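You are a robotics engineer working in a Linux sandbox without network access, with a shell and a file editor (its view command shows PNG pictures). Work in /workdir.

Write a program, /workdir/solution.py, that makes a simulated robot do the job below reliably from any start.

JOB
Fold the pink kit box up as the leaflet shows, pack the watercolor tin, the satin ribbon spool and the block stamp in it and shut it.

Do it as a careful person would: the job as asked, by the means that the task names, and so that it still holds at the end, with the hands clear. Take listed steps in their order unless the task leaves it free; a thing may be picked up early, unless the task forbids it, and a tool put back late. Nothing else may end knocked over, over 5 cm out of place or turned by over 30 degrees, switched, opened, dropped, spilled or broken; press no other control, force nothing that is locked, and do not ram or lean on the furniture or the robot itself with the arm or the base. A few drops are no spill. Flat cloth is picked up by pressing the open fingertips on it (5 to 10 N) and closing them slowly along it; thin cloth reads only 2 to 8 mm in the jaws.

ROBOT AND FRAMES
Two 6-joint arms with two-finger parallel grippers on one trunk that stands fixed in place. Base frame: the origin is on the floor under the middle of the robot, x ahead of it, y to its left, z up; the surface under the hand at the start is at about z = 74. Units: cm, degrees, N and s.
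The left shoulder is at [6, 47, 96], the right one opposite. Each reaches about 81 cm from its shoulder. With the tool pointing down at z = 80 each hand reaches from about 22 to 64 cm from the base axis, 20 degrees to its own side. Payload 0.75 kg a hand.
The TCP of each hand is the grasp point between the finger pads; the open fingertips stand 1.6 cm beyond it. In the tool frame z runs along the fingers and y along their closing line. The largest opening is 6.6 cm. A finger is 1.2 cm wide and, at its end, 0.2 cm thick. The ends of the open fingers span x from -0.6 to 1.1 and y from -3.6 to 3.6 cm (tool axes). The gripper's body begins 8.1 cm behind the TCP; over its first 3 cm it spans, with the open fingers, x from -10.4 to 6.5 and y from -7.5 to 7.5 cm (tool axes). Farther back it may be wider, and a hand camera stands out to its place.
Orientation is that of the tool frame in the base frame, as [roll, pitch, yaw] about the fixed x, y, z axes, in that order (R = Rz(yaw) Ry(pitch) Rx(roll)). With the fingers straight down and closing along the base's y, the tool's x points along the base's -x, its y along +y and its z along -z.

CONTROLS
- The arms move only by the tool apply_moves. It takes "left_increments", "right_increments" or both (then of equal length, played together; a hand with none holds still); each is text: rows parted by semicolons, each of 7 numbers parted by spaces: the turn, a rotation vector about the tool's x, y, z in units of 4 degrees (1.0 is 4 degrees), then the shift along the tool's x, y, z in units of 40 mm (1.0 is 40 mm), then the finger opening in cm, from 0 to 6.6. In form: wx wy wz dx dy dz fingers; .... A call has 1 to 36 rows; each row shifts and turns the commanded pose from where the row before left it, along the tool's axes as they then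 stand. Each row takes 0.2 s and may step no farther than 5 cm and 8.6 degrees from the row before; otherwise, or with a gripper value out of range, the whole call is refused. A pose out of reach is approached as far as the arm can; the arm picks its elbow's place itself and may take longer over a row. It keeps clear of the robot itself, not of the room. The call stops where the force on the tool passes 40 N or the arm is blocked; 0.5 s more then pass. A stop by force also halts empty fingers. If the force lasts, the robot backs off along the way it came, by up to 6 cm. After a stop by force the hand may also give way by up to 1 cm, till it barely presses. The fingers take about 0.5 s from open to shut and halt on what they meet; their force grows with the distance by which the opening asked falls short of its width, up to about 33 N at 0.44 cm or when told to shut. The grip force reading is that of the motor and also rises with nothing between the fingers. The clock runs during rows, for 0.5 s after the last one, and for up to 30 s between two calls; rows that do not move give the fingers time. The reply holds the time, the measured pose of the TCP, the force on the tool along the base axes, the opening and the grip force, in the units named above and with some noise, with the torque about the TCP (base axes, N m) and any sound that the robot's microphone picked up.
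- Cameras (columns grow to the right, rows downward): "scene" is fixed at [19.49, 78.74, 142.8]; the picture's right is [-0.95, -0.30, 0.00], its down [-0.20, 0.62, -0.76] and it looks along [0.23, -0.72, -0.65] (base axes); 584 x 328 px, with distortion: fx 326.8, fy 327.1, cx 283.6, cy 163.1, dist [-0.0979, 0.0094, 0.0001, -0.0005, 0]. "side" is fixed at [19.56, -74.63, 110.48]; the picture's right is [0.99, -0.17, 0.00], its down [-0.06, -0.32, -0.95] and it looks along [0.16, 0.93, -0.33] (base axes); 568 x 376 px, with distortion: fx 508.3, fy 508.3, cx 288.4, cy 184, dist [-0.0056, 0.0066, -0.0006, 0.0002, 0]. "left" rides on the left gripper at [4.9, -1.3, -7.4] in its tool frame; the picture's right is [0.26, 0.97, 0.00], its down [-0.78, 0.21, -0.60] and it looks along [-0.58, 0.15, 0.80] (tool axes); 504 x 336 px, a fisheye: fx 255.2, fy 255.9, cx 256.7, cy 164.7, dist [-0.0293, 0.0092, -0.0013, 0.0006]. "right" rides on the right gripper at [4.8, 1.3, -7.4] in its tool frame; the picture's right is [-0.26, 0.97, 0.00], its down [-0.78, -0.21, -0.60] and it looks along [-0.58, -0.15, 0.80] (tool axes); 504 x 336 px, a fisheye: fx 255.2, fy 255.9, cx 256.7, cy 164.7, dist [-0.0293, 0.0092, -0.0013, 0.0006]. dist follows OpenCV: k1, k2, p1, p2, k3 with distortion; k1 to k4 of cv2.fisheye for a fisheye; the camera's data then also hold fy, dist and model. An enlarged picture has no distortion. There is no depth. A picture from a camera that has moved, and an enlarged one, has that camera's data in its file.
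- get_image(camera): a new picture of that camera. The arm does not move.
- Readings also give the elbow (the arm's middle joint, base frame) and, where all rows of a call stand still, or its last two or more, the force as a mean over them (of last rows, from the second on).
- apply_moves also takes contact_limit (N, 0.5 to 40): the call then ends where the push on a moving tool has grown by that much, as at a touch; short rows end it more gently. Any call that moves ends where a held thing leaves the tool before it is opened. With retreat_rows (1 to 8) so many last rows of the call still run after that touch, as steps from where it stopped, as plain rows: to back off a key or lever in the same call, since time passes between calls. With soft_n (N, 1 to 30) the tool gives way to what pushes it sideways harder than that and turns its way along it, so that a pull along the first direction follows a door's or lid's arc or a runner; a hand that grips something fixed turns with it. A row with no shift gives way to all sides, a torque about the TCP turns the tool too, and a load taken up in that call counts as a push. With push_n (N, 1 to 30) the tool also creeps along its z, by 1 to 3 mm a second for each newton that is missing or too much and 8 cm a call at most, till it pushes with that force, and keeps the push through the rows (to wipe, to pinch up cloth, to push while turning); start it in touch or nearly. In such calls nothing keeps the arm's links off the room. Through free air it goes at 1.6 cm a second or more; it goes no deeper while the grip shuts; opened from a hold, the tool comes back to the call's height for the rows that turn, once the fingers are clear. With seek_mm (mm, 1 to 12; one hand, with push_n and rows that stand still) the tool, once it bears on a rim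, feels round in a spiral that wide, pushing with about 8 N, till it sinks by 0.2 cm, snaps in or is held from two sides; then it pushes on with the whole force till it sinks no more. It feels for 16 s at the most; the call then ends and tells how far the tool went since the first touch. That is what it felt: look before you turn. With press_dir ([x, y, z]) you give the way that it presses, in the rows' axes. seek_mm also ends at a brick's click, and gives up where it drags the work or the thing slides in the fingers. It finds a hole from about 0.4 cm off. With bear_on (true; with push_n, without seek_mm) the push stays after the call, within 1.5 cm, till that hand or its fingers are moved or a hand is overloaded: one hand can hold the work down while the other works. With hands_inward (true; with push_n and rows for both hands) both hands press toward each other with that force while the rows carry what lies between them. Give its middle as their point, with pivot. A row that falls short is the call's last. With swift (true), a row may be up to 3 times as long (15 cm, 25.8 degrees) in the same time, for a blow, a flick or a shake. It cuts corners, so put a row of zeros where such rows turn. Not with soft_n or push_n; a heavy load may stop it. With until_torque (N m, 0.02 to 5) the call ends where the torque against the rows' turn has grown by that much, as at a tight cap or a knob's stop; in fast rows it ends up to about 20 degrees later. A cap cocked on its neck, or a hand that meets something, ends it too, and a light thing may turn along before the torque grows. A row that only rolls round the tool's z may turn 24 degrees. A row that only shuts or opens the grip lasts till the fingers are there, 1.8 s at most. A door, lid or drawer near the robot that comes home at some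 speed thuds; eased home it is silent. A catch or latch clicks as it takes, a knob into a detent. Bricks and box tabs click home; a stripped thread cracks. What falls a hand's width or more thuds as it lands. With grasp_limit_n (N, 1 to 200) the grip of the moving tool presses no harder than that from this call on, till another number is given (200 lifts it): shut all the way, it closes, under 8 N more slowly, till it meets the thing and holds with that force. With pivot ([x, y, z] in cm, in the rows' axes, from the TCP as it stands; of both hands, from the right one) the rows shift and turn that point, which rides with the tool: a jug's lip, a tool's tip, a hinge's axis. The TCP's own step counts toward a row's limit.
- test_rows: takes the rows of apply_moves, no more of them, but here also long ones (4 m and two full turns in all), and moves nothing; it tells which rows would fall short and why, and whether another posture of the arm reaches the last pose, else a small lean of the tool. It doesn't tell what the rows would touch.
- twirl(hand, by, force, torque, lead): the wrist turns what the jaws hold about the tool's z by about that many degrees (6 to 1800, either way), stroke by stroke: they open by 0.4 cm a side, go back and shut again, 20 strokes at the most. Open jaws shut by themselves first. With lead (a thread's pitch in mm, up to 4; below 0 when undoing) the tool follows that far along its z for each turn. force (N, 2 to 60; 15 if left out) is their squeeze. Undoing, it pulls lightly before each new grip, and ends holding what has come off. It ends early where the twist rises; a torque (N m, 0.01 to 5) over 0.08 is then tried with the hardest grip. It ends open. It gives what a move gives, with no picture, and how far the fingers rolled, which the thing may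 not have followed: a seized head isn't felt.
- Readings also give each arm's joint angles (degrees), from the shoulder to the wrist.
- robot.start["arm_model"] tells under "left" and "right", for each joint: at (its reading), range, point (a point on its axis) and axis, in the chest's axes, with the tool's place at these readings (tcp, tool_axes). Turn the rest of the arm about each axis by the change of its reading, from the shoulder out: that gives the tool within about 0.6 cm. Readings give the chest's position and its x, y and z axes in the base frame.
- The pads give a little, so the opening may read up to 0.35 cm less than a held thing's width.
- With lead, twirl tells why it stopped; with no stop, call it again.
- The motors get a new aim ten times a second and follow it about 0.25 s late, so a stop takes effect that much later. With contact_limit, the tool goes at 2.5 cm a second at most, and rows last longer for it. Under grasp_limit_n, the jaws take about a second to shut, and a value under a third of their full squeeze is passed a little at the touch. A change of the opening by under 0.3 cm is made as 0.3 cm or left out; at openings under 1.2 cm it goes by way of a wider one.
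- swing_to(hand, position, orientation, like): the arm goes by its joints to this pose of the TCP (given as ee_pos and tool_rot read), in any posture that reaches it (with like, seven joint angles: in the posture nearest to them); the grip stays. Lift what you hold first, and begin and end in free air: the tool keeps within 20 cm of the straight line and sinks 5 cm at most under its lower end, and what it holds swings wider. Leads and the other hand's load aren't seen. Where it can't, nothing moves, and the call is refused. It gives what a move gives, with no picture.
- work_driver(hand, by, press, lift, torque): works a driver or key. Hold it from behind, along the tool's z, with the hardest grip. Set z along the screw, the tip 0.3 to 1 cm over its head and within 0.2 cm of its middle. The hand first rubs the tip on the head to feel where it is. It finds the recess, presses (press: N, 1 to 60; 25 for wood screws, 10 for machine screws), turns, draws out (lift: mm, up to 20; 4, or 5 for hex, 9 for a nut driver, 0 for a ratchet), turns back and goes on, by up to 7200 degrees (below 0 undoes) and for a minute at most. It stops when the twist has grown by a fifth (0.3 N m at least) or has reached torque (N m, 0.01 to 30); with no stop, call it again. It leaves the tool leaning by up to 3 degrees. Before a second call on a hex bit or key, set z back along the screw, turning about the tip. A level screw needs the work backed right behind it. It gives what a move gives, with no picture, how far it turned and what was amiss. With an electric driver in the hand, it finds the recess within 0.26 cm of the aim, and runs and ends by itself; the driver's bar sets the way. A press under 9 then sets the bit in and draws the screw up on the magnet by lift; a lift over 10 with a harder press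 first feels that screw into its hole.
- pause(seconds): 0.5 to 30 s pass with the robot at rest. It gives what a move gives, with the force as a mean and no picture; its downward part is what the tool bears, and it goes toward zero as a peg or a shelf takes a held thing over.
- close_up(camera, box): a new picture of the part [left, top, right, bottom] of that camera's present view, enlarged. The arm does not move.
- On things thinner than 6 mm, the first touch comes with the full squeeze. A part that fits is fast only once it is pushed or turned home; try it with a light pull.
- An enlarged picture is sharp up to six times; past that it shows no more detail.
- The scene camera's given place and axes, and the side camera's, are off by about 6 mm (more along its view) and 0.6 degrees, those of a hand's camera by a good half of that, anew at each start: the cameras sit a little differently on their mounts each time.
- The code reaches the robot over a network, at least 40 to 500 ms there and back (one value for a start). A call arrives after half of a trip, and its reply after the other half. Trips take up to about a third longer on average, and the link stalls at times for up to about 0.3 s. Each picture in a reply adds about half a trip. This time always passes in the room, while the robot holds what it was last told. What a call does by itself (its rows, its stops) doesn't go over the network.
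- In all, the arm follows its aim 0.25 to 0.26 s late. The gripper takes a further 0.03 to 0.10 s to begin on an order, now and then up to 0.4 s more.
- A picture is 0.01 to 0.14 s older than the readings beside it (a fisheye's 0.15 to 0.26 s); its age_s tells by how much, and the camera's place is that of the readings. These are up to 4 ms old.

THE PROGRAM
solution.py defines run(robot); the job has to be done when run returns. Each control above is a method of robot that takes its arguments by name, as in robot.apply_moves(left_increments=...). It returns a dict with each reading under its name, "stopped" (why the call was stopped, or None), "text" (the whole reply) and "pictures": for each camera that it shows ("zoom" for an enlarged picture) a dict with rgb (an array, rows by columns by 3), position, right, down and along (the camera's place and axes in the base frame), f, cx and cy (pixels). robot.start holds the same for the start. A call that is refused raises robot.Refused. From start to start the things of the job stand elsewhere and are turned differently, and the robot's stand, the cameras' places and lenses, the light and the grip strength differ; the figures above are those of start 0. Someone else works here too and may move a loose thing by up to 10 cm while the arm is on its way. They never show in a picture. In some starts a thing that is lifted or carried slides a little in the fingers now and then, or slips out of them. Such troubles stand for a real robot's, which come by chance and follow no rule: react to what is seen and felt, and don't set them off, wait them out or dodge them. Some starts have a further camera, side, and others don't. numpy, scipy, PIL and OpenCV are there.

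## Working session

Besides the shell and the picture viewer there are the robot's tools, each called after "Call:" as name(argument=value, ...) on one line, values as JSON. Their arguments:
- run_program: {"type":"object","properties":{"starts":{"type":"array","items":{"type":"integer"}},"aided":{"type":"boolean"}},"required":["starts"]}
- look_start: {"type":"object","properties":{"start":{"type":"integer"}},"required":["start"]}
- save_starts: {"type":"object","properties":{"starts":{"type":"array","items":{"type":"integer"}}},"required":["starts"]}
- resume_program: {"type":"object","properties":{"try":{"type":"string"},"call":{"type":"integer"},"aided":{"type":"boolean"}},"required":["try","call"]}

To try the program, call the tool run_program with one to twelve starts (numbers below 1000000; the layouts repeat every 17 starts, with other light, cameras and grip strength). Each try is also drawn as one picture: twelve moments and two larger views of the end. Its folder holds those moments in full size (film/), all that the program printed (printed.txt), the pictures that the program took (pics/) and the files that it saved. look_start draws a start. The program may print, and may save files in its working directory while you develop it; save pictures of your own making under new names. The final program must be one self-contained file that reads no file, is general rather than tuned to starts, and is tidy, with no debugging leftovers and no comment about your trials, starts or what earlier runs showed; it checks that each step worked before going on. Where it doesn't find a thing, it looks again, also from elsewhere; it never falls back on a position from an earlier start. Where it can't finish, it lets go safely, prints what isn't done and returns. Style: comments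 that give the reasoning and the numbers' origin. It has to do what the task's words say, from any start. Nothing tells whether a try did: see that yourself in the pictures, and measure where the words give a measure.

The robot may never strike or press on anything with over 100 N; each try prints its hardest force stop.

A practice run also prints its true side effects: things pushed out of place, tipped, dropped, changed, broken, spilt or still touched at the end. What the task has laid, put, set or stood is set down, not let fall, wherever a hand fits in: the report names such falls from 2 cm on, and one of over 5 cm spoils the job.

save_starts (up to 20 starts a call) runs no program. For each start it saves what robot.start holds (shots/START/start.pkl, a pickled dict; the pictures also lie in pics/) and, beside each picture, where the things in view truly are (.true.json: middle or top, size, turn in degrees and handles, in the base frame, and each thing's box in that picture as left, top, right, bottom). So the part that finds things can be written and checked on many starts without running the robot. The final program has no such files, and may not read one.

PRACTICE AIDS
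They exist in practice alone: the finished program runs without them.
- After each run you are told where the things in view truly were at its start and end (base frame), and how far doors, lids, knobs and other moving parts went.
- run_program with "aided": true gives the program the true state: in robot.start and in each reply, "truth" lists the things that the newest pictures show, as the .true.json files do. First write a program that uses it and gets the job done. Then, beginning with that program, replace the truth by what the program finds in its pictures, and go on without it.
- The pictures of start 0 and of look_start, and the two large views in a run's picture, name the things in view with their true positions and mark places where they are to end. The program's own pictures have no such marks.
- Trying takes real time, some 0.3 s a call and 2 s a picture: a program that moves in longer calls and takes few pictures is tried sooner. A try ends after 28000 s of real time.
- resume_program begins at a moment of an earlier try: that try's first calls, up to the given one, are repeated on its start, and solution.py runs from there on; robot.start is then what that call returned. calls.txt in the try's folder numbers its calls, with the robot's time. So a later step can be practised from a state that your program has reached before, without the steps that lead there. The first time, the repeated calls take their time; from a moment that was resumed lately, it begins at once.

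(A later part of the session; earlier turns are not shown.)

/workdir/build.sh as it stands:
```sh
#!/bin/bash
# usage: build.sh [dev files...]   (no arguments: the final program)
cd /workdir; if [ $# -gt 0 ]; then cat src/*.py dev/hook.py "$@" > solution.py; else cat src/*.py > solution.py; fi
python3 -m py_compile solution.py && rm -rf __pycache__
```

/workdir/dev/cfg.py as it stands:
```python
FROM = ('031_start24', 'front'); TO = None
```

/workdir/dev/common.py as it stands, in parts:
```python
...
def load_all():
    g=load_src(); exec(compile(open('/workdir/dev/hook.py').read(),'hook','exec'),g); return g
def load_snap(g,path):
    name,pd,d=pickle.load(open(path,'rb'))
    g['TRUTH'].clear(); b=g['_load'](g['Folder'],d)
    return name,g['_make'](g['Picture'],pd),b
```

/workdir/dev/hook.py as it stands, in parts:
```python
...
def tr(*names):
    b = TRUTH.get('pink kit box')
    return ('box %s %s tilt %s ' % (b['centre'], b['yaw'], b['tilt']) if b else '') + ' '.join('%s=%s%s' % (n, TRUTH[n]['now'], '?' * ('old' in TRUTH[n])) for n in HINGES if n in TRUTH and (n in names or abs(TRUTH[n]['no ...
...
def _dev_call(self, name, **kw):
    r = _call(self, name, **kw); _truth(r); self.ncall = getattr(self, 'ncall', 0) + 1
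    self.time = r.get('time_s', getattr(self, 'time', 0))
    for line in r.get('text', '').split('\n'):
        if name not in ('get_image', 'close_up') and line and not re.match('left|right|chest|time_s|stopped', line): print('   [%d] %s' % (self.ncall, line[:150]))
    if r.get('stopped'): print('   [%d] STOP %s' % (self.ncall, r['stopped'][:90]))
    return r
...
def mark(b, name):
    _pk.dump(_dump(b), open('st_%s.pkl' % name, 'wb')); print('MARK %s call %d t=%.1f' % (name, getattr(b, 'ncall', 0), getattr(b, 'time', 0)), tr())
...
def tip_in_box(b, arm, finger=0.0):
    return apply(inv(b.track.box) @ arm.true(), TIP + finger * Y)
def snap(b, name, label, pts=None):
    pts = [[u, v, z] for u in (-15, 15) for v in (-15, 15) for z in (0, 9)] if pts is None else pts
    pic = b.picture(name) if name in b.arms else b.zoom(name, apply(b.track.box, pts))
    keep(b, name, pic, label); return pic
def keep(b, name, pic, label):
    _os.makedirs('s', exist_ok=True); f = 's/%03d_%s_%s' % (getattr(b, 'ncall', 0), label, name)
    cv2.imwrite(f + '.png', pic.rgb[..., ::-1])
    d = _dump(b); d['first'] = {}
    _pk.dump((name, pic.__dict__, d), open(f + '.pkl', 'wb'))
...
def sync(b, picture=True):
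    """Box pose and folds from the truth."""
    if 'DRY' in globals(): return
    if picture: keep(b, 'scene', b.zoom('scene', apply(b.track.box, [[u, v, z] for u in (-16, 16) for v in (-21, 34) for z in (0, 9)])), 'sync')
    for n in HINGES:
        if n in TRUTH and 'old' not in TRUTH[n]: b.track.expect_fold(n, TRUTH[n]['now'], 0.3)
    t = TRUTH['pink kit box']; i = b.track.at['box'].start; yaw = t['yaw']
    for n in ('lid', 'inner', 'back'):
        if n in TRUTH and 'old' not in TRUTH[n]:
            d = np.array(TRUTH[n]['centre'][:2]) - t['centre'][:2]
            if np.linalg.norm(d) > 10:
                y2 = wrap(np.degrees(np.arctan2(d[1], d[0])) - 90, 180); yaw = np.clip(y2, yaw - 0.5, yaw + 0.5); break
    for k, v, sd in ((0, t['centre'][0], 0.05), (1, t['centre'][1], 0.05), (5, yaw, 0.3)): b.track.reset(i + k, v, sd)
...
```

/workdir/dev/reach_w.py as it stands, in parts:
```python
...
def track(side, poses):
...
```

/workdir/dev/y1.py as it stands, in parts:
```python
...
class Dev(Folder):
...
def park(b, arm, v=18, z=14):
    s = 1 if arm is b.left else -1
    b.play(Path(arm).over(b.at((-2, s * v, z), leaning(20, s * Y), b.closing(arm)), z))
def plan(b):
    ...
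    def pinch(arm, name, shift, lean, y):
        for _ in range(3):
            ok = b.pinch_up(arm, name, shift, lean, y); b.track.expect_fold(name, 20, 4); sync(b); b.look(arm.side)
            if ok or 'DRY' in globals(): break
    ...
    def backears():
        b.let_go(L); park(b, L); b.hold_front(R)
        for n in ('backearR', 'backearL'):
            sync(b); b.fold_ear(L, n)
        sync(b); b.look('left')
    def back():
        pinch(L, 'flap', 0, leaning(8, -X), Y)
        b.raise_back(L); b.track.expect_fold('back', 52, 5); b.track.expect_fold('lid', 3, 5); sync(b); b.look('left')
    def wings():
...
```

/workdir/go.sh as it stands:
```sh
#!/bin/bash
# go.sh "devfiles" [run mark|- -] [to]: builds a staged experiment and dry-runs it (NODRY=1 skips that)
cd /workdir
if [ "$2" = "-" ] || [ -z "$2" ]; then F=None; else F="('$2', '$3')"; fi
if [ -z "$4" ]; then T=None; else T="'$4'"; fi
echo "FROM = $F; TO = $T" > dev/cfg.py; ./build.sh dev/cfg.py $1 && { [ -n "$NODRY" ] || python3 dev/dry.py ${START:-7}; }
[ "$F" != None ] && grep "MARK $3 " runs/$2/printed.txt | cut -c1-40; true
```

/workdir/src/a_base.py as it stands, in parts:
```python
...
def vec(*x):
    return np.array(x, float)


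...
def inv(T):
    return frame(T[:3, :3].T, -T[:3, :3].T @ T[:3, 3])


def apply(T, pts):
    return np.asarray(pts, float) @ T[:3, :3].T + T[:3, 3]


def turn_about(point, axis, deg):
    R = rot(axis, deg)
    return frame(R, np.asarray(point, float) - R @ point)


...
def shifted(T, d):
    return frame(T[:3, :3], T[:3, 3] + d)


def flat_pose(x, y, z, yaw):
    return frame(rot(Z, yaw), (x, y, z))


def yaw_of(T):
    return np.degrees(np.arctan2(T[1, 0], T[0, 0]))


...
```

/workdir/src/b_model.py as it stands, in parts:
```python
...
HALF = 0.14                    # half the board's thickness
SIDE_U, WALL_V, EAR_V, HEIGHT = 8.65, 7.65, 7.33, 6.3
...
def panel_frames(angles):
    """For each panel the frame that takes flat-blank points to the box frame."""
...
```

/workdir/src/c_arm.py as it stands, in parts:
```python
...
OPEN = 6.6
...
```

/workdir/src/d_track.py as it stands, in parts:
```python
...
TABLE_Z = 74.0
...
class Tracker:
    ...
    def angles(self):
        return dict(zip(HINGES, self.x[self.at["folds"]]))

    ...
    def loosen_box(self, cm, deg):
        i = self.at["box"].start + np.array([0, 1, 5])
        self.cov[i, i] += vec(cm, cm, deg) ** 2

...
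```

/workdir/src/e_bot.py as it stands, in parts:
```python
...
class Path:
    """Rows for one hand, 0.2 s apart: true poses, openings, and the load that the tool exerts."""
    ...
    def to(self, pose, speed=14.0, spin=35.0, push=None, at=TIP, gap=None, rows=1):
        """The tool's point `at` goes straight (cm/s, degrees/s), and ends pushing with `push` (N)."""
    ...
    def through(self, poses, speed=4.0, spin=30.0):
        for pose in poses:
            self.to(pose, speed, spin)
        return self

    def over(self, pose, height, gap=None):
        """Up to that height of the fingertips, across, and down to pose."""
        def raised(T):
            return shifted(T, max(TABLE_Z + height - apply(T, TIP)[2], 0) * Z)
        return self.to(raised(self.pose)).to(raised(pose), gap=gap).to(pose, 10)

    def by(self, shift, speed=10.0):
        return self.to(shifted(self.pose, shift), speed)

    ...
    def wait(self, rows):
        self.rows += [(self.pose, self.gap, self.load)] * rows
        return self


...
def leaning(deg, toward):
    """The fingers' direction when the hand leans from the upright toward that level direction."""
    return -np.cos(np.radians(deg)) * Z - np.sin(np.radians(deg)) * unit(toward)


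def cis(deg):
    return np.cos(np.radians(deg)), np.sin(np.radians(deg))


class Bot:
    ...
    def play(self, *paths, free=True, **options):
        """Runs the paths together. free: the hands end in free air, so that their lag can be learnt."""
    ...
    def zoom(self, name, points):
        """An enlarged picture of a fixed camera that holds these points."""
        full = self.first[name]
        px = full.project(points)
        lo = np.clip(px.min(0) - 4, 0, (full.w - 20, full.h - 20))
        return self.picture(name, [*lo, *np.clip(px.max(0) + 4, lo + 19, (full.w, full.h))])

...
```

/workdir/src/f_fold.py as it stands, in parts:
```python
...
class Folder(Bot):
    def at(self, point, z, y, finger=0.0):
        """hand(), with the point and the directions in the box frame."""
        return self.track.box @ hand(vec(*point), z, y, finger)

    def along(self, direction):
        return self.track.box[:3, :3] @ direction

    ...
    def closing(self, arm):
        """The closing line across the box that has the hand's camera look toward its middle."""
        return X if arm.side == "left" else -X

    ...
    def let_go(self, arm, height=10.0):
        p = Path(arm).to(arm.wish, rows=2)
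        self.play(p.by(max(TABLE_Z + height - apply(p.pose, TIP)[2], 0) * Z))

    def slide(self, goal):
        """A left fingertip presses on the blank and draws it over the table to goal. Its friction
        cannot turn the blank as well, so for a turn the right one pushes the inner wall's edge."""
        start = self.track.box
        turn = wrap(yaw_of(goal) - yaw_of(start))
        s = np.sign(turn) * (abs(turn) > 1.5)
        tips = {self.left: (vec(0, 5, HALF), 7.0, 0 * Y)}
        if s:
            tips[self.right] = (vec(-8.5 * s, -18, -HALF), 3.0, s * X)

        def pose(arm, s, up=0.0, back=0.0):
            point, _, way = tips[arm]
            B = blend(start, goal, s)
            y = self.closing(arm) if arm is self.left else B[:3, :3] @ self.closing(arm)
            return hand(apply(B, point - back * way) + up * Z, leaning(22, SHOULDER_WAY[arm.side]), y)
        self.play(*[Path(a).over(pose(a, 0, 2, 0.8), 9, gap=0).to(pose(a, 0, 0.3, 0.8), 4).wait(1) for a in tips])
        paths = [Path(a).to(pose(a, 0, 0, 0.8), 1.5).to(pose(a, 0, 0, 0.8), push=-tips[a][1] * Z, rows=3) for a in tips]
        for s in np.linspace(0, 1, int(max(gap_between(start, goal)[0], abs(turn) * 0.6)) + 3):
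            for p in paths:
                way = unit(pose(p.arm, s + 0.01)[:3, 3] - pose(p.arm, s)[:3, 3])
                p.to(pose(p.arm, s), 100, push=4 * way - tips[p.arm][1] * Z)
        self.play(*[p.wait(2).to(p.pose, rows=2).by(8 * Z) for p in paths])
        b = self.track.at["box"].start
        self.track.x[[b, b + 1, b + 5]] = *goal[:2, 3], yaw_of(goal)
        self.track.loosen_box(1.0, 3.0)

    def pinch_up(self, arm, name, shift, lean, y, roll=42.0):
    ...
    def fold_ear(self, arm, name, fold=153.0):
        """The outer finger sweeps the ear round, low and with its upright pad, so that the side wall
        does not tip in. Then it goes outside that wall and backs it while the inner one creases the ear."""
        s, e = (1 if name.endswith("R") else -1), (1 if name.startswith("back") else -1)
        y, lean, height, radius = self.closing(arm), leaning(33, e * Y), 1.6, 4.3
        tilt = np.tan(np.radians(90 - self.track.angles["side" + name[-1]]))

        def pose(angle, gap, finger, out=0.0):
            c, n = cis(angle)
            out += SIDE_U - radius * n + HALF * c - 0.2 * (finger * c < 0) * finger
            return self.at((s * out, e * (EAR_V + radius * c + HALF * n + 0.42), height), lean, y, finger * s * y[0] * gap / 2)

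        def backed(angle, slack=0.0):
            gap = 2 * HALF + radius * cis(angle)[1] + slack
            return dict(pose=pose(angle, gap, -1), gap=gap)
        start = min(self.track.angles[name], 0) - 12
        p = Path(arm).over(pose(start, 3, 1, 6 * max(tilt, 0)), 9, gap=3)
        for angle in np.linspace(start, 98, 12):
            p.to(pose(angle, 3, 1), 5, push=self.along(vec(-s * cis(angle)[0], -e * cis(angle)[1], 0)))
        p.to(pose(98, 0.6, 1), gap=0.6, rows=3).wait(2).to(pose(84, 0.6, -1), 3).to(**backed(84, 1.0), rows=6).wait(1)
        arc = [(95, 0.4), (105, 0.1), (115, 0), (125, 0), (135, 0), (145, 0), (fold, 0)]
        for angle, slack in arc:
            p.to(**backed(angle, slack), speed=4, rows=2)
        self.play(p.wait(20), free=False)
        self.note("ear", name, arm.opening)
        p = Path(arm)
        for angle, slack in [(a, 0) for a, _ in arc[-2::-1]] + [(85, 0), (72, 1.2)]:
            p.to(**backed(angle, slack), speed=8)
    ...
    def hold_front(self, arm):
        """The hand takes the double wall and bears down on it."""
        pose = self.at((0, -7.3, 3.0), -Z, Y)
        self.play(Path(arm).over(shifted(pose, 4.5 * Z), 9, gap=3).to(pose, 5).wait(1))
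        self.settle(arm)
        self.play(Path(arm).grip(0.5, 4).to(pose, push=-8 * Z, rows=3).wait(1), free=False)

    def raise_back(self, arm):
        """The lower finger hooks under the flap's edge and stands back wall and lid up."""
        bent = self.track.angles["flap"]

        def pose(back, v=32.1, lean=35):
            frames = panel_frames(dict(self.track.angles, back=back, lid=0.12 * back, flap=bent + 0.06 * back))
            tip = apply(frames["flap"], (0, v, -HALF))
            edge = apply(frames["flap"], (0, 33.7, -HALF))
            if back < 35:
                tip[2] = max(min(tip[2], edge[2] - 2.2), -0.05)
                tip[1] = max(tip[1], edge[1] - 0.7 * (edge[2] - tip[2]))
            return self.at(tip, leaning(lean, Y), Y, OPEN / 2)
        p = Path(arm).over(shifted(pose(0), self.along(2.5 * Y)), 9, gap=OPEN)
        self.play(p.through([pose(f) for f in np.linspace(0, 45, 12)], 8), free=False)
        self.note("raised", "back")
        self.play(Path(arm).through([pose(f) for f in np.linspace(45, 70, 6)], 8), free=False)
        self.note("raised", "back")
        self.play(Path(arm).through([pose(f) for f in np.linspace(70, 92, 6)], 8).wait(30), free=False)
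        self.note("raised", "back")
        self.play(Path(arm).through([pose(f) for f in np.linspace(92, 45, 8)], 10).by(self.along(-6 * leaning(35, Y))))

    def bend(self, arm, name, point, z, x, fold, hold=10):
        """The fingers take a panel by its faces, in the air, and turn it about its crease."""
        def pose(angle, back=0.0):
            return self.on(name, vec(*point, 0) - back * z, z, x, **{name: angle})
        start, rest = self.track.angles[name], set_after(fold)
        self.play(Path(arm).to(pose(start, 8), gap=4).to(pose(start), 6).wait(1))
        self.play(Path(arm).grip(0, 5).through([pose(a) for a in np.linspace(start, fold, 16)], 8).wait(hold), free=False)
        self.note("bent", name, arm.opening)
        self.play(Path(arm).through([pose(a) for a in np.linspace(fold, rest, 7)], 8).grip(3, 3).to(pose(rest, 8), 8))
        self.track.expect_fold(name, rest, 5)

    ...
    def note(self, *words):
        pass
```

View /workdir/pics/leaf.png

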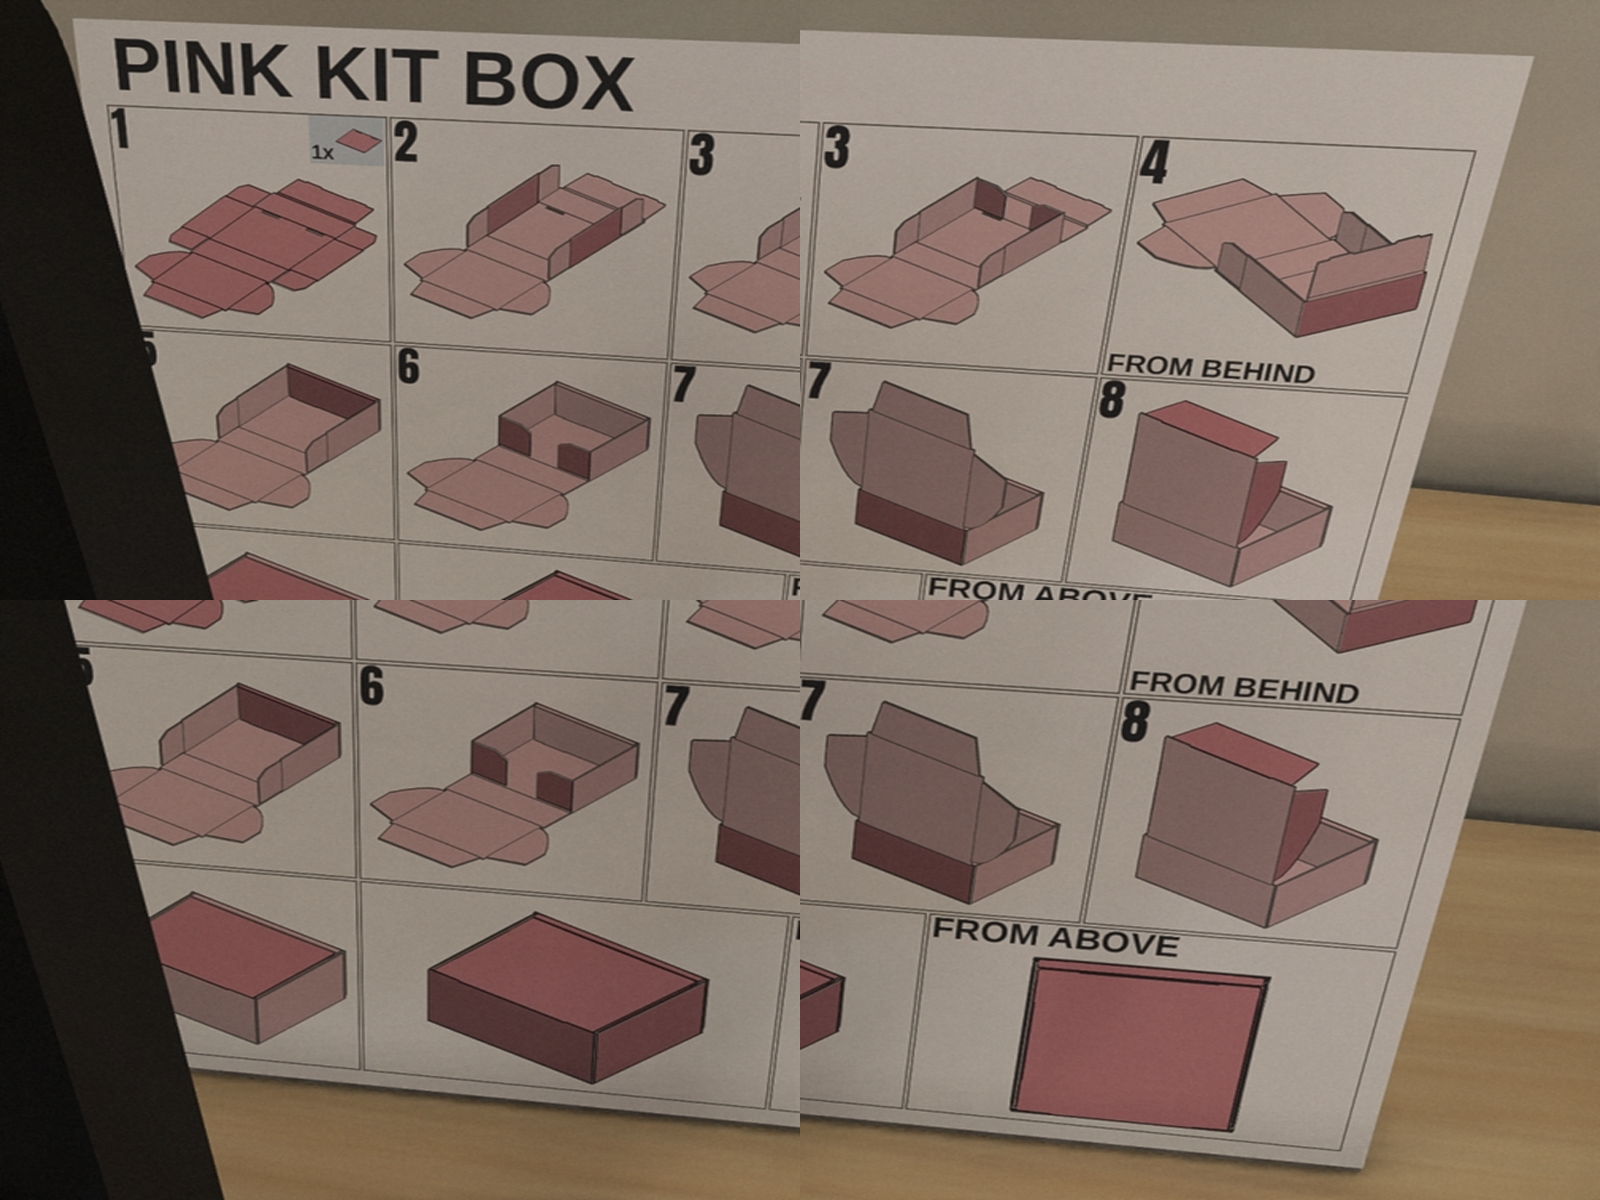

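```bash
cd /workdir && python3 - <<'E'
import re
s=open('src/f_fold.py').read()
s=s.replace("y, lean, height, radius = self.closing(arm), leaning(33, e * Y), 1.6, 4.3","y, lean, height, radius = self.closing(arm), leaning(42 if e > 0 else 33, e * Y), 1.6, 4.3")
old=s[s.index("    def raise_back"):s.index("    def bend")]
new='''    def raise_back(self, arm):
        """The lower finger hooks under the flap's edge and stands back wall and lid up."""
        bent = self.track.angles["flap"]

        def pose(back, v=32.1):
            frames = panel_frames(dict(self.track.angles, back=back, lid=0.12 * back, flap=bent + 0.06 * back))
            tip = apply(frames["flap"], (0, v, -HALF))
            edge = apply(frames["flap"], (0, 33.7, -HALF))
            if back < 35:
                tip[2] = max(min(tip[2], edge[2] - 2.2), -0.05)
                tip[1] = max(tip[1], edge[1] - 0.7 * (edge[2] - tip[2]))
            return self.at(tip, leaning(np.interp(back, (35, 80), (35, 60)), Y), Y, OPEN / 2)
        p = Path(arm).over(shifted(pose(0), self.along(2.5 * Y)), 9, gap=OPEN)
        self.play(p.through([pose(f) for f in np.linspace(0, 45, 12)], 8), free=False)
        self.note("raised", "back")
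        self.play(Path(arm).through([pose(f) for f in np.linspace(45, 65, 5)], 8), free=False)
        self.note("raised", "back")
        self.play(Path(arm).through([pose(f) for f in np.linspace(65, 80, 5)], 8).wait(30), free=False)
        self.note("raised", "back")
        self.play(Path(arm).through([pose(f) for f in np.linspace(80, 40, 8)], 10).by(self.along(-6 * leaning(35, Y))))

'''
s=s.replace(old,new)
open('src/f_fold.py','w').write(s)
s=open('dev/y1.py').read()
s=s.replace("b.let_go(L); park(b, L); b.hold_front(R)","sync(b); b.let_go(L); park(b, L); b.hold_front(R)")
open('dev/y1.py','w').write(s)
E
./go.sh dev/y1.py 040_start24 roll back
```

```text
  !! backears:1201/fold_ear:923 hands 3.0 row 62/83
dry ok: 16 moves, 96 s
MARK roll call 115 t=279.2 box [38.8, 5.
```

Call:
resume_program(try="040_start24", call=115, aided=true)

```text
start 24: the program crashed; ended at 306 s after 11 calls; force stops 1, the hardest at 40 N; side effects: kit box front is still touched; kit box inner is still touched; kit box right back ear is still touched; picture: runs/041_start24/film.png
truly, at the start (base frame, cm): pink kit box middle [41.5, 5.9, 74.1], turned 18.0 degrees; watercolor tin middle [62.1, -23.8, 74.8], turned 171.0 degrees; pink kit box inside top [41.4, 6.0, 74.3], turned 18.0 degrees; satin ribbon spool middle [41.2, -23.2, 74.8], turned 92.0 degrees; block stamp middle [38.3, -32.3, 74.8], turned -90.0 degrees; pink kit box left side middle [30.2, 2.2, 74.1], turned to -0.0 degrees (shut 90.0, open 0.0); pink kit box left front ear middle [33.4, -7.6, 74.1], turned to -0.0 degrees (shut 90.0, open 0.0); pink kit box front wall middle [44.8, -4.4, 74.1], turned to -0.0 degrees (shut 90.0, open 0.0); pink kit box left back ear middle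 [27.1, 12.0, 74.1], turned to 0.0 degrees (shut 90.0, open 0.0); pink kit box wall top middle [45.9, -7.8, 74.1], turned to -0.0 degrees (shut 90.0, open 0.0); pink kit box back wall middle [38.1, 16.2, 74.1], turned to -0.0 degrees (shut 90.0, open 0.0); pink kit box inner wall middle [47.0, -11.0, 74.1], turned to -0.0 degrees (shut 90.0, open 0.0); pink kit box right side middle [52.7, 9.5, 74.1], turned to -0.0 degrees (shut 90.0, open 0.0); pink kit box right front ear middle [55.9, -0.3, 74.1], turned to -0.0 degrees (shut 90.0, open 0.0); pink kit box right back ear middle [49.5, 19.3, 74.1], turned to 0.0 degrees (shut 90.0, open 0.0); pink kit box left lid wing middle [24.8, 23.0, 74.1], turned to 0.0 degrees (shut 90.0, open 0.0)
truly, at the end (base frame, cm): pink kit box middle [38.8, 4.8, 74.2], turned 3.0 degrees; watercolor tin middle [62.1, -23.8, 74.8], turned 171.0 degrees; pink kit box inside top [38.8, 5.0, 74.3], turned 3.0 degrees; satin ribbon spool middle [41.2, -23.2, 74.8], turned 92.0 degrees; block stamp middle [38.3, -32.3, 74.8], turned -90.0 degrees; pink kit box inner wall middle [39.2, -2.2, 77.4], turned to 98.4 degrees (shut 90.0, open 0.0); pink kit box front wall middle [39.2, -2.9, 77.3], turned to 89.8 degrees (shut 90.0, open 0.0); pink kit box wall top middle [39.2, -2.5, 80.5], turned to 82.0 degrees (shut 90.0, open 0.0); pink kit box right back ear middle [47.8, 15.4, 77.3], turned to -16.3 degrees (shut 90.0, open 0.0); pink kit box right front ear middle [44.9, -2.3, 77.4], turned to 89.8 degrees (shut 90.0, open 0.0); pink kit box left front ear middle [33.5, -2.8, 77.3], turned to 89.6 degrees (shut 90.0, open 0.0); pink kit box back wall middle [38.3, 15.6, 74.1], turned to 0.0 degrees (shut 90.0, open 0.0); pink kit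 box right lid wing middle [48.3, 26.8, 74.2], turned to 0.1 degrees (shut 90.0, open 0.0); pink kit box right side middle [47.5, 5.2, 77.3], turned to 88.7 degrees (shut 90.0, open 0.0); pink kit box left side middle [30.2, 4.4, 77.3], turned to 90.0 degrees (shut 90.0, open 0.0); pink kit box lid middle [37.8, 25.9, 74.2], turned to -0.0 degrees (shut 90.0, open 0.0)
truly, parts that move: pink kit box left side turns from 90 (shut) to 0 (open) degrees: -0 at the start, -0 to 90 on the way, 90 at the end; pink kit box left front ear turns from 90 (shut) to 0 (open) degrees: -0 at the start, -0 to 89.7 on the way, 89.6 at the end; pink kit box front wall turns from 90 (shut) to 0 (open) degrees: -0 at the start, -0 to 90.1 on the way, 89.8 at the end; pink kit box left back ear turns from 90 (shut) to 0 (open) degrees: 0 at the start, -41.4 to 0 on the way, -41.4 at the end; pink kit box wall top turns from 90 (shut) to 0 (open) degrees: -0 at the start, -0 to 97 on the way, 82 at the end; pink kit box back wall turns from 90 (shut) to 0 (open) degrees: -0 at the start, -0 to -0 on the way, 0 at the end; pink kit box inner wall turns from 90 (shut) to 0 (open) degrees: -0 at the start, -0 to 109.8 on the way, 98.4 at the end; pink kit box right side turns from 90 (shut) to 0 (open) degrees: -0 at the start, -0 to 90.1 on the way, 88.7 at the end
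   [126] stops so far: 1, the hardest at 40 N
   [126] STOP stopped in row 5 (left hand): the force on the tool passed its limit at 40 N (the readings
Traceback (most recent call last):
  File "solution.py", line 1218, in run
    stages(b, plan(b), FROM and FROM[1], TO)
    ~~~~~~^^^^^^^^^^^^^^^^^^^^^^^^^^^^^^^^^^
  File "solution.py", line 1139, in stages
    f(); mark(b, n)
    ~^^
  File "solution.py", line 1201, in backears
    sync(b); b.fold_ear(L, n)
             ~~~~~~~~~~^^^^^^
  File "solution.py", line 923, in fold_ear
    self.play(p.wait(20), free=False)
    ~~~~~~~~~^^^^^^^^^^^^^^^^^^^^^^^^
  File "solution.py", line 740, in play
    raise Trouble("a move was stopped: " + why)
<run_path>.Trouble: a move was stopped: stopped in row 5 (left hand): the force on the tool passed its limit at 40 N (the readings are from after the stop); the commanded pose is now the measured one
```

```bash
cd /workdir && cat runs/041_start24/calls.txt | tail -12 | cut -c1-200; ls runs/041_start24/film | head -30; cat runs/041_start24/printed.txt | head -20 | cut -c1-250
```

```text
115 279.4 s close_up
116 279.7 s close_up
117 282.0 s apply_moves
118 288.6 s apply_moves
119 291.6 s apply_moves
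120 292.7 s apply_moves
121 293.9 s apply_moves
122 295.0 s apply_moves
123 297.3 s apply_moves
124 297.6 s close_up
125 304.1 s apply_moves
126 305.9 s apply_moves
00_238s.png
01_238s.png
02_251s.png
03_251s.png
04_266s.png
05_266s.png
06_282s.png
07_282s.png
08_297s.png
09_297s.png
10_306s.png
11_306s.png
   [126] stops so far: 1, the hardest at 40 N
   [126] STOP stopped in row 5 (left hand): the force on the tool passed its limit at 40 N (the readings
Traceback (most recent call last):
  File "solution.py", line 1218, in run
    stages(b, plan(b), FROM and FROM[1], TO)
    ~~~~~~^^^^^^^^^^^^^^^^^^^^^^^^^^^^^^^^^^
  File "solution.py", line 1139, in stages
    f(); mark(b, n)
    ~^^
  File "solution.py", line 1201, in backears
    sync(b); b.fold_ear(L, n)
             ~~~~~~~~~~^^^^^^
  File "solution.py", line 923, in fold_ear
    self.play(p.wait(20), free=False)
    ~~~~~~~~~^^^^^^^^^^^^^^^^^^^^^^^^
  File "solution.py", line 740, in play
```

View /workdir/runs/041_start24/film.png

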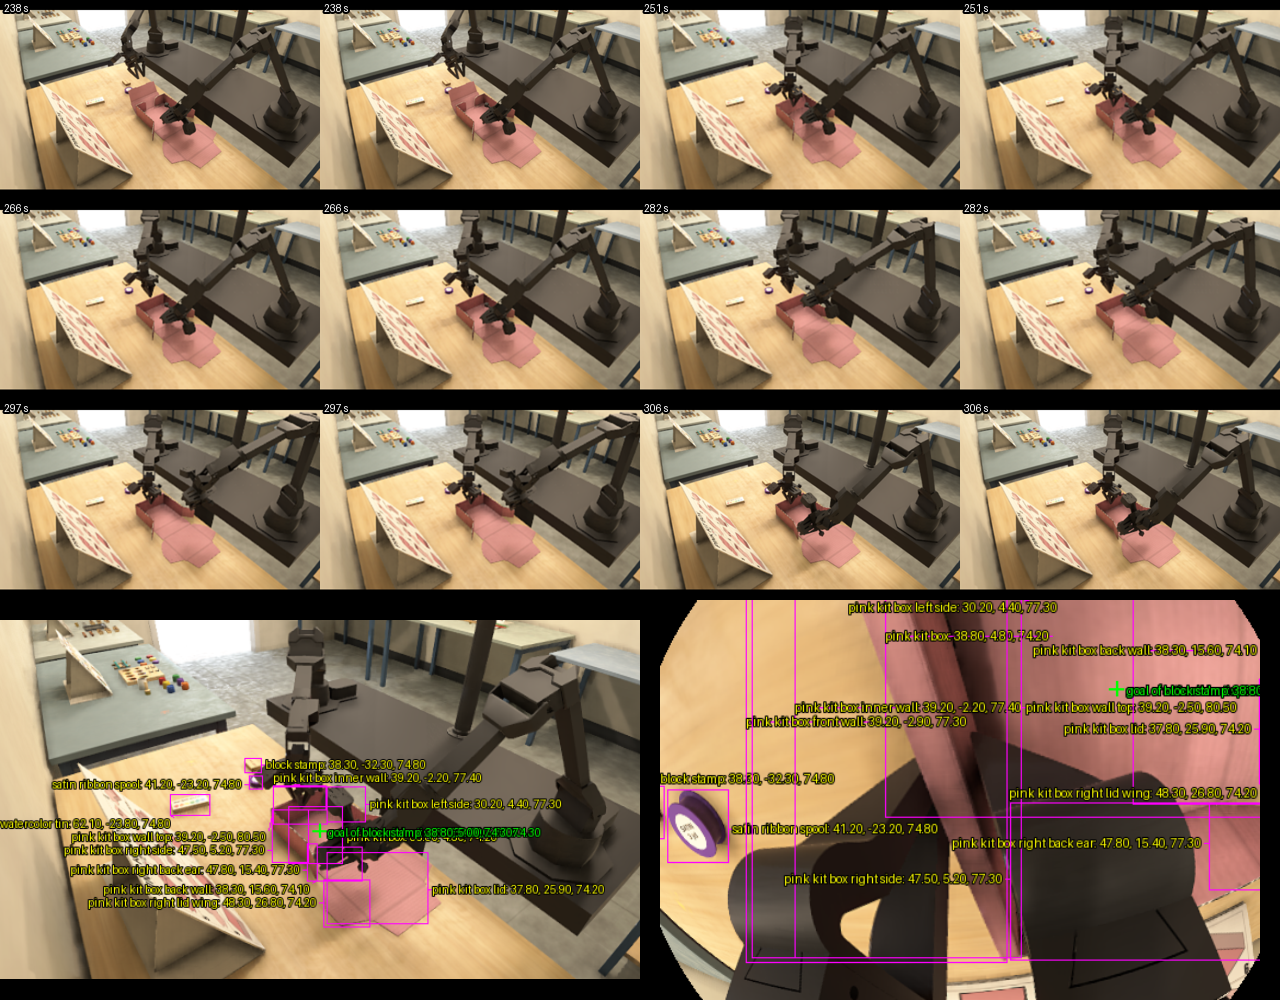

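```bash
cd /workdir && ls runs/041_start24; python3 -c "
import cv2
a=cv2.imread('runs/041_start24/film/11_306s.png'); print(a.shape)
h,w=a.shape[:2]
cv2.imwrite('pics/m.png',cv2.resize(a[int(h*.3):int(h*.9),int(w*.3):int(w*.8)],None,fx=3,fy=3,interpolation=cv2.INTER_CUBIC))"; sed -n 20,40p runs/041_start24/printed.txt | cut -c1-300
```

```text
calls.txt
film
film.png
pics
printed.txt
s
solution.py
(400, 640, 3)
  File "solution.py", line 740, in play
    raise Trouble("a move was stopped: " + why)
<run_path>.Trouble: a move was stopped: stopped in row 5 (left hand): the force on the tool passed its limit at 40 N (the readings are from after the stop); the commanded pose is now the measured one
```

View /workdir/pics/m.png

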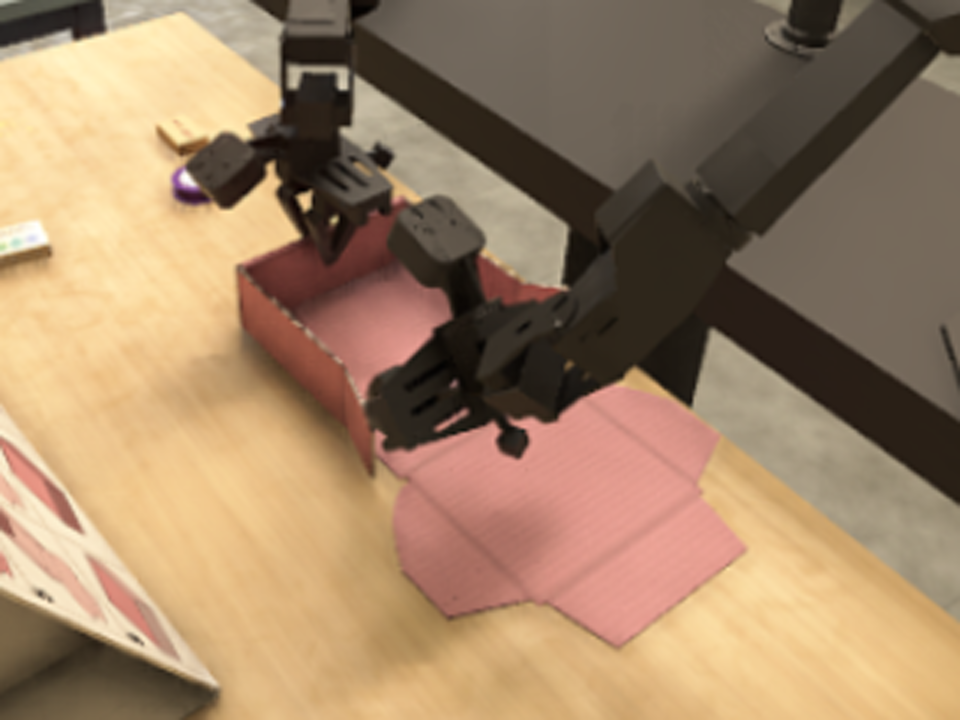

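```bash
cd /workdir && python3 - <<'E'
import sys; sys.path.insert(0,'dev'); from common import *
g=load_all()
for f in sorted(glob.glob('runs/041_start24/s/*.pkl')):
    n,p,b=load_snap(g,f); print(f,{k:round(v) for k,v in b.track.angles.items()}, g['tr']())
E
```

```text
runs/041_start24/s/116_sync_scene.pkl {'sideL': 88, 'frontearL': 89, 'backearL': -41, 'sideR': 89, 'frontearR': 87, 'backearR': -43, 'front': 42, 'rim': 1, 'inner': 20, 'back': 0, 'lid': 0, 'wingL': 0, 'wingR': 0, 'flap': 0} box [38.8, 5.0, 74.1] 3.0 tilt 0 sideL=90.0 frontearL=89.6 backearL=-41.4 sideR=90.0 frontearR=89.6 backearR=-43.3 front=89.6 rim=81.3 inner=98.0
runs/041_start24/s/124_sync_scene.pkl {'sideL': 90, 'frontearL': 90, 'backearL': -41, 'sideR': 90, 'frontearR': 90, 'backearR': -43, 'front': 90, 'rim': 81, 'inner': 98, 'back': 0, 'lid': 0, 'wingL': 0, 'wingR': 0, 'flap': 0} box [38.8, 4.8, 74.2] 3.0 tilt 0 sideL=90.0 frontearL=89.6 backearL=-41.4 sideR=90.0 frontearR=89.6 backearR=-43.3? front=89.8 rim=82.0 inner=98.4
```

```bash
cd /workdir && python3 - <<'E'
s=open('dev/hook.py').read()
s=s.replace("""        f(); mark(b, n)""","""        try: f()
        except Trouble as e:
            if 'DRY' in globals(): raise
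            print('TROUBLE', n, str(e)[:100], tr())
            for a in b.arms.values(): print('  ', a.side, 'tip', tip_in_box(b, a), 'gap', a.opening, 'F', a.force, 'q', np.round(a.q))
            for c in b.first: snap(b, c, 'trouble')
            return
        mark(b, n)""")
s=s.replace("print('   [%d] STOP %s' % (self.ncall, r['stopped'][:90]))","print('   [%d] STOP %s' % (self.ncall, r['stopped'][:90]), r.get('left_force'), r.get('right_force'))")
open('dev/hook.py','w').write(s)
E
NODRY=1 ./go.sh dev/y1.py 040_start24 roll back
```

```text
MARK roll call 115 t=279.2 box [38.8, 5.
```

Call:
resume_program(try="040_start24", call=115, aided=true)

```text
start 24: the program ran to its end; ended at 358 s after 30 calls; force stops 1, the hardest at 40 N; side effects: kit box front is still touched; kit box inner is still touched; kit box flap is still touched; picture: runs/042_start24/film.png
truly, at the start (base frame, cm): pink kit box middle [41.5, 5.9, 74.1], turned 18.0 degrees; watercolor tin middle [62.1, -23.8, 74.8], turned 171.0 degrees; pink kit box inside top [41.4, 6.0, 74.3], turned 18.0 degrees; satin ribbon spool middle [41.2, -23.2, 74.8], turned 92.0 degrees; block stamp middle [38.3, -32.3, 74.8], turned -90.0 degrees; pink kit box left side middle [30.2, 2.2, 74.1], turned to -0.0 degrees (shut 90.0, open 0.0); pink kit box left front ear middle [33.4, -7.6, 74.1], turned to -0.0 degrees (shut 90.0, open 0.0); pink kit box front wall middle [44.8, -4.4, 74.1], turned to -0.0 degrees (shut 90.0, open 0.0); pink kit box left back ear middle [27.1, 12.0, 74.1], turned to 0.0 degrees (shut 90.0, open 0.0); pink kit box wall top middle [45.9, -7.8, 74.1], turned to -0.0 degrees (shut 90.0, open 0.0); pink kit box back wall middle [38.1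, 16.2, 74.1], turned to -0.0 degrees (shut 90.0, open 0.0); pink kit box inner wall middle [47.0, -11.0, 74.1], turned to -0.0 degrees (shut 90.0, open 0.0); pink kit box right side middle [52.7, 9.5, 74.1], turned to -0.0 degrees (shut 90.0, open 0.0); pink kit box right front ear middle [55.9, -0.3, 74.1], turned to -0.0 degrees (shut 90.0, open 0.0); pink kit box right back ear middle [49.5, 19.3, 74.1], turned to 0.0 degrees (shut 90.0, open 0.0); pink kit box left lid wing middle [24.8, 23.0, 74.1], turned to 0.0 degrees (shut 90.0, open 0.0)
truly, at the end (base frame, cm): pink kit box middle [40.3, 4.3, 74.2], turned -5.0 degrees; watercolor tin middle [62.1, -23.8, 74.8], turned 171.0 degrees; pink kit box inside top [40.3, 4.5, 74.3], turned -5.0 degrees; satin ribbon spool middle [41.2, -23.2, 74.8], turned 92.0 degrees; block stamp middle [38.3, -32.3, 74.8], turned -90.0 degrees; pink kit box inner wall middle [39.7, -2.7, 77.4], turned to 98.1 degrees (shut 90.0, open 0.0); pink kit box front wall middle [39.6, -3.3, 77.3], turned to 89.9 degrees (shut 90.0, open 0.0); pink kit box lid flap middle [42.9, 34.7, 75.6], turned to 32.8 degrees (shut 90.0, open 0.0); pink kit box wall top middle [39.6, -3.0, 80.5], turned to 82.2 degrees (shut 90.0, open 0.0); pink kit box lid middle [42.1, 25.4, 74.1], turned to 0.0 degrees (shut 90.0, open 0.0); pink kit box right side middle [49.0, 3.6, 77.3], turned to 88.9 degrees (shut 90.0, open 0.0); pink kit box left side middle [31.7, 5.1, 77.3], turned to 90.8 degrees (shut 90.0, open 0.0); pink kit box left lid wing middle [31.6, 26.6, 74.2], turned to 0.1 degrees (shut 90.0, open 0.0); pink kit box right lid wing middle [52.7, 24.8, 74.2], turned to 0.1 degrees (shut 90.0, open 0.0); pink kit box left back ear middle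 [35.3, 12.3, 77.3], turned to 86.6 degrees (shut 90.0, open 0.0); pink kit box back wall middle [41.2, 15.1, 74.2], turned to -0.0 degrees (shut 90.0, open 0.0)
truly, parts that move: pink kit box left side turns from 90 (shut) to 0 (open) degrees: -0 at the start, -0 to 90.8 on the way, 90.8 at the end; pink kit box left front ear turns from 90 (shut) to 0 (open) degrees: -0 at the start, -0 to 89.8 on the way, 89.6 at the end; pink kit box front wall turns from 90 (shut) to 0 (open) degrees: -0 at the start, -0 to 90.2 on the way, 89.9 at the end; pink kit box left back ear turns from 90 (shut) to 0 (open) degrees: 0 at the start, -41.4 to 149.8 on the way, 86.6 at the end; pink kit box wall top turns from 90 (shut) to 0 (open) degrees: -0 at the start, -0 to 82.2 on the way, 82.2 at the end; pink kit box back wall turns from 90 (shut) to 0 (open) degrees: -0 at the start, -0 to -0 on the way, -0 at the end; pink kit box inner wall turns from 90 (shut) to 0 (open) degrees: -0 at the start, -0 to 98.3 on the way, 98.1 at the end; pink kit box right side turns from 90 (shut) to 0 (open) degrees: -0 at the start, -0 to 90 on the way, 88.9 at the end
   ear backearR 2.19 box [40.0, 4.4, 74.2] -4.0 tilt 0 sideL=90.0 frontearL=89.8 backearL=-41.4? sideR=88.9 frontearR=89.8 backearR=-44.2 front=90.2 rim=82.1 inner=98.3
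   ear backearL 2.25 box [40.2, 4.3, 74.2] -5.0 tilt 0 sideL=90.8 frontearL=89.6 backearL=149.8 sideR=88.9 frontearR=89.7 backearR=-43.7? front=90.0 rim=82.2 inner=98.2
MARK backears call 135 t=341.6 box [40.2, 4.3, 74.2] -5.0 tilt 0 sideL=90.8 frontearL=89.6? backearL=86.6 sideR=88.9 frontearR=89.6? backearR=-43.7 front=90.0 rim=82.2 inner=98.2
   [141] stops so far: 1, the hardest at 40 N
   [141] STOP stopped in row 19 (left hand): the force on the tool passed its limit at 40 N (the reading [4.6, -4.0, 3.8] [-1.2, -1.6, 1.1]
TROUBLE back a move was stopped: stopped in row 19 (left hand): the force on the tool passed its limit at 40 N (t box [40.3, 4.3, 74.2] -5.0 tilt 0 sideL=90.8 frontearL=89.6? backearL=86.6 sideR=88.9 frontearR=89.6? backearR=-43.7? front=89.9 rim=82.2 inner=98.1 flap=33.0
   left tip [ 0.03 30.73  1.6 ] gap 5.04 F [ 4.6 -4.   3.8] q [ 34.  34. 106. -38.  57.  55.]
   right tip [ 0.07 -7.13  2.86] gap 0.93 F [-1.2 -1.6  1.1] q [54. 52. 59. -1. 67. 55.]
```

```bash
cd /workdir
python3 - <<'E'
s=open('src/f_fold.py').read()
s=s.replace("""        p = Path(arm).over(pose(start, 3, 1, 6 * max(tilt, 0)), 9, gap=3)
        for angle in np.linspace(start, 98, 12):
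            p.to(pose(angle, 3, 1), 5, push=self.along(vec(-s * cis(angle)[0], -e * cis(angle)[1], 0)))
""","""        wide = 6 * max(tilt, 0) - 2.2 * cis(start)[1]       # the leaning finger must pass the ear's end too
        p = Path(arm).over(pose(start, 3 + wide, 1, wide), 9, gap=3 + wide)
        for angle in np.linspace(start, 98, 14):
            p.to(pose(angle, 3, 1), 5, push=self.along(vec(-s * cis(angle)[0], -e * cis(angle)[1], 0)), gap=3)
""")
old=s[s.index("    def raise_back"):s.index("    def bend")]
new='''    def raise_back(self, arm, holder):
        """The holding hand tips the box onto its front edge, which lifts the lid off the table;
        the other one hooks under the flap and stands back wall and lid up."""
        def pose(back, v=32.1):
            tip = apply(panel_frames(dict(self.track.angles, back=back, lid=0.1 * back))["flap"], (0, v, -HALF))
            return self.at(tip, leaning(np.interp(back, (0, 35, 80), (50, 35, 60)), Y), Y, OPEN / 2)
        level = holder.wish
        edge = apply(self.track.box, (0, -WALL_V - HALF, -HALF))
        tipped = Path(holder).to(turn_about(edge, self.along(X), 10) @ level, rows=6)
        self.play(Path(arm).over(shifted(pose(0, 38), 1.0 * Z), 9, gap=0), tipped, free=False)
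        self.note("tipped", "back")
        self.play(Path(arm).to(shifted(pose(0, 32), 0.6 * Z), 8).to(pose(12), 8), free=False)
        self.note("hooked", "back")
        self.play(Path(holder).to(level, rows=6).to(level, push=-8 * Z, rows=2), free=False)
        self.play(Path(arm).through([pose(f) for f in np.linspace(12, 50, 10)], 8), free=False)
        self.note("raised", "back")
        self.play(Path(arm).through([pose(f) for f in np.linspace(50, 82, 8)], 8).wait(30), free=False)
        self.note("raised", "back")
        self.play(Path(arm).through([pose(f) for f in np.linspace(82, 40, 8)], 10).by(self.along(-6 * leaning(35, Y))))

'''
new=new.replace("Y, OPEN / 2)","Y)")
s=s.replace(old,new)
open('src/f_fold.py','w').write(s)
s=open('dev/y1.py').read()
s=s.replace("""        pinch(L, 'flap', 0, leaning(8, -X), Y)
        b.raise_back(L);""","""        b.raise_back(L, R);""")
open('dev/y1.py','w').write(s)
E
./go.sh dev/y1.py 040_start24 roll back
```

```text
  !! backears:1208/fold_ear:924 hands 3.0 row 53/74
  !! backears:1208/fold_ear:924 platform 1.4 left row 11/75 q [  42.   24.  138.  115.   33. -154.]
  !! back:1211/raise_back:1013 table 1.5 left row 18/19 q [-23.  35. 124.  58.  62. -66.]
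  !! back:1211/raise_back:1015 table 1.1 left row 3/8 q [-12.  35. 127.  68.  57. -67.]
dry ok: 14 moves, 80 s
MARK roll call 115 t=279.2 box [38.8, 5.
```

```bash
cd /workdir && python3 - <<'E'
s=open('src/f_fold.py').read()
s=s.replace("""    def raise_back(self""","""    def carry(self, holder, goal):
        \"\"\"The holding hand slides the box over the table.\"\"\"
        move = goal @ inv(self.track.box)
        p = Path(holder).to(holder.wish, rows=2).to(move @ holder.wish, 6, 15).wait(2)
        self.play(p.to(p.pose, push=-8 * Z, rows=3).wait(1), free=False)
        self.moved_to(goal)

    def raise_back(self""")
s=s.replace("""        b = self.track.at["box"].start
        self.track.x[[b, b + 1, b + 5]] = *goal[:2, 3], yaw_of(goal)
        self.track.loosen_box(1.0, 3.0)
""","""        self.moved_to(goal)

    def moved_to(self, goal):
        b = self.track.at["box"].start
        self.track.x[[b, b + 1, b + 5]] = *goal[:2, 3], yaw_of(goal)
        self.track.loosen_box(1.0, 3.0)
""")
s=s.replace("(50, 35, 60)","(44, 35, 60)")
open('src/f_fold.py','w').write(s)
s=open('dev/y1.py').read()
s=s.replace("b.hold_front(R)\n","b.hold_front(R); b.carry(R, flat_pose(41, 5, TABLE_Z + HALF, 0))\n")
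open('dev/y1.py','w').write(s)
s=open('dev/hook.py').read()
s=s.replace("""    if picture: keep(b, 'scene', b.zoom('scene', apply(b.track.box, [[u, v, z] for u in (-16, 16) for v in (-21, 34) for z in (0, 9)])), 'sync')
""","""    if picture:
        late = b.track.angles['inner'] > 80
        keep(b, 'scene', b.zoom('scene', apply(b.track.box, [[u, v, z] for u in (-16, 16) for v in ((6, 34) if late else (-21, 34)) for z in (0, 16 if late else 9)])), 'sync')
""")
open('dev/hook.py','w').write(s)
E
./go.sh dev/y1.py 040_start24 roll back
```

```text
  !! backears:1220/fold_ear:927 hands 3.0 row 54/75
dry ok: 15 moves, 83 s
MARK roll call 115 t=279.2 box [38.8, 5.
```

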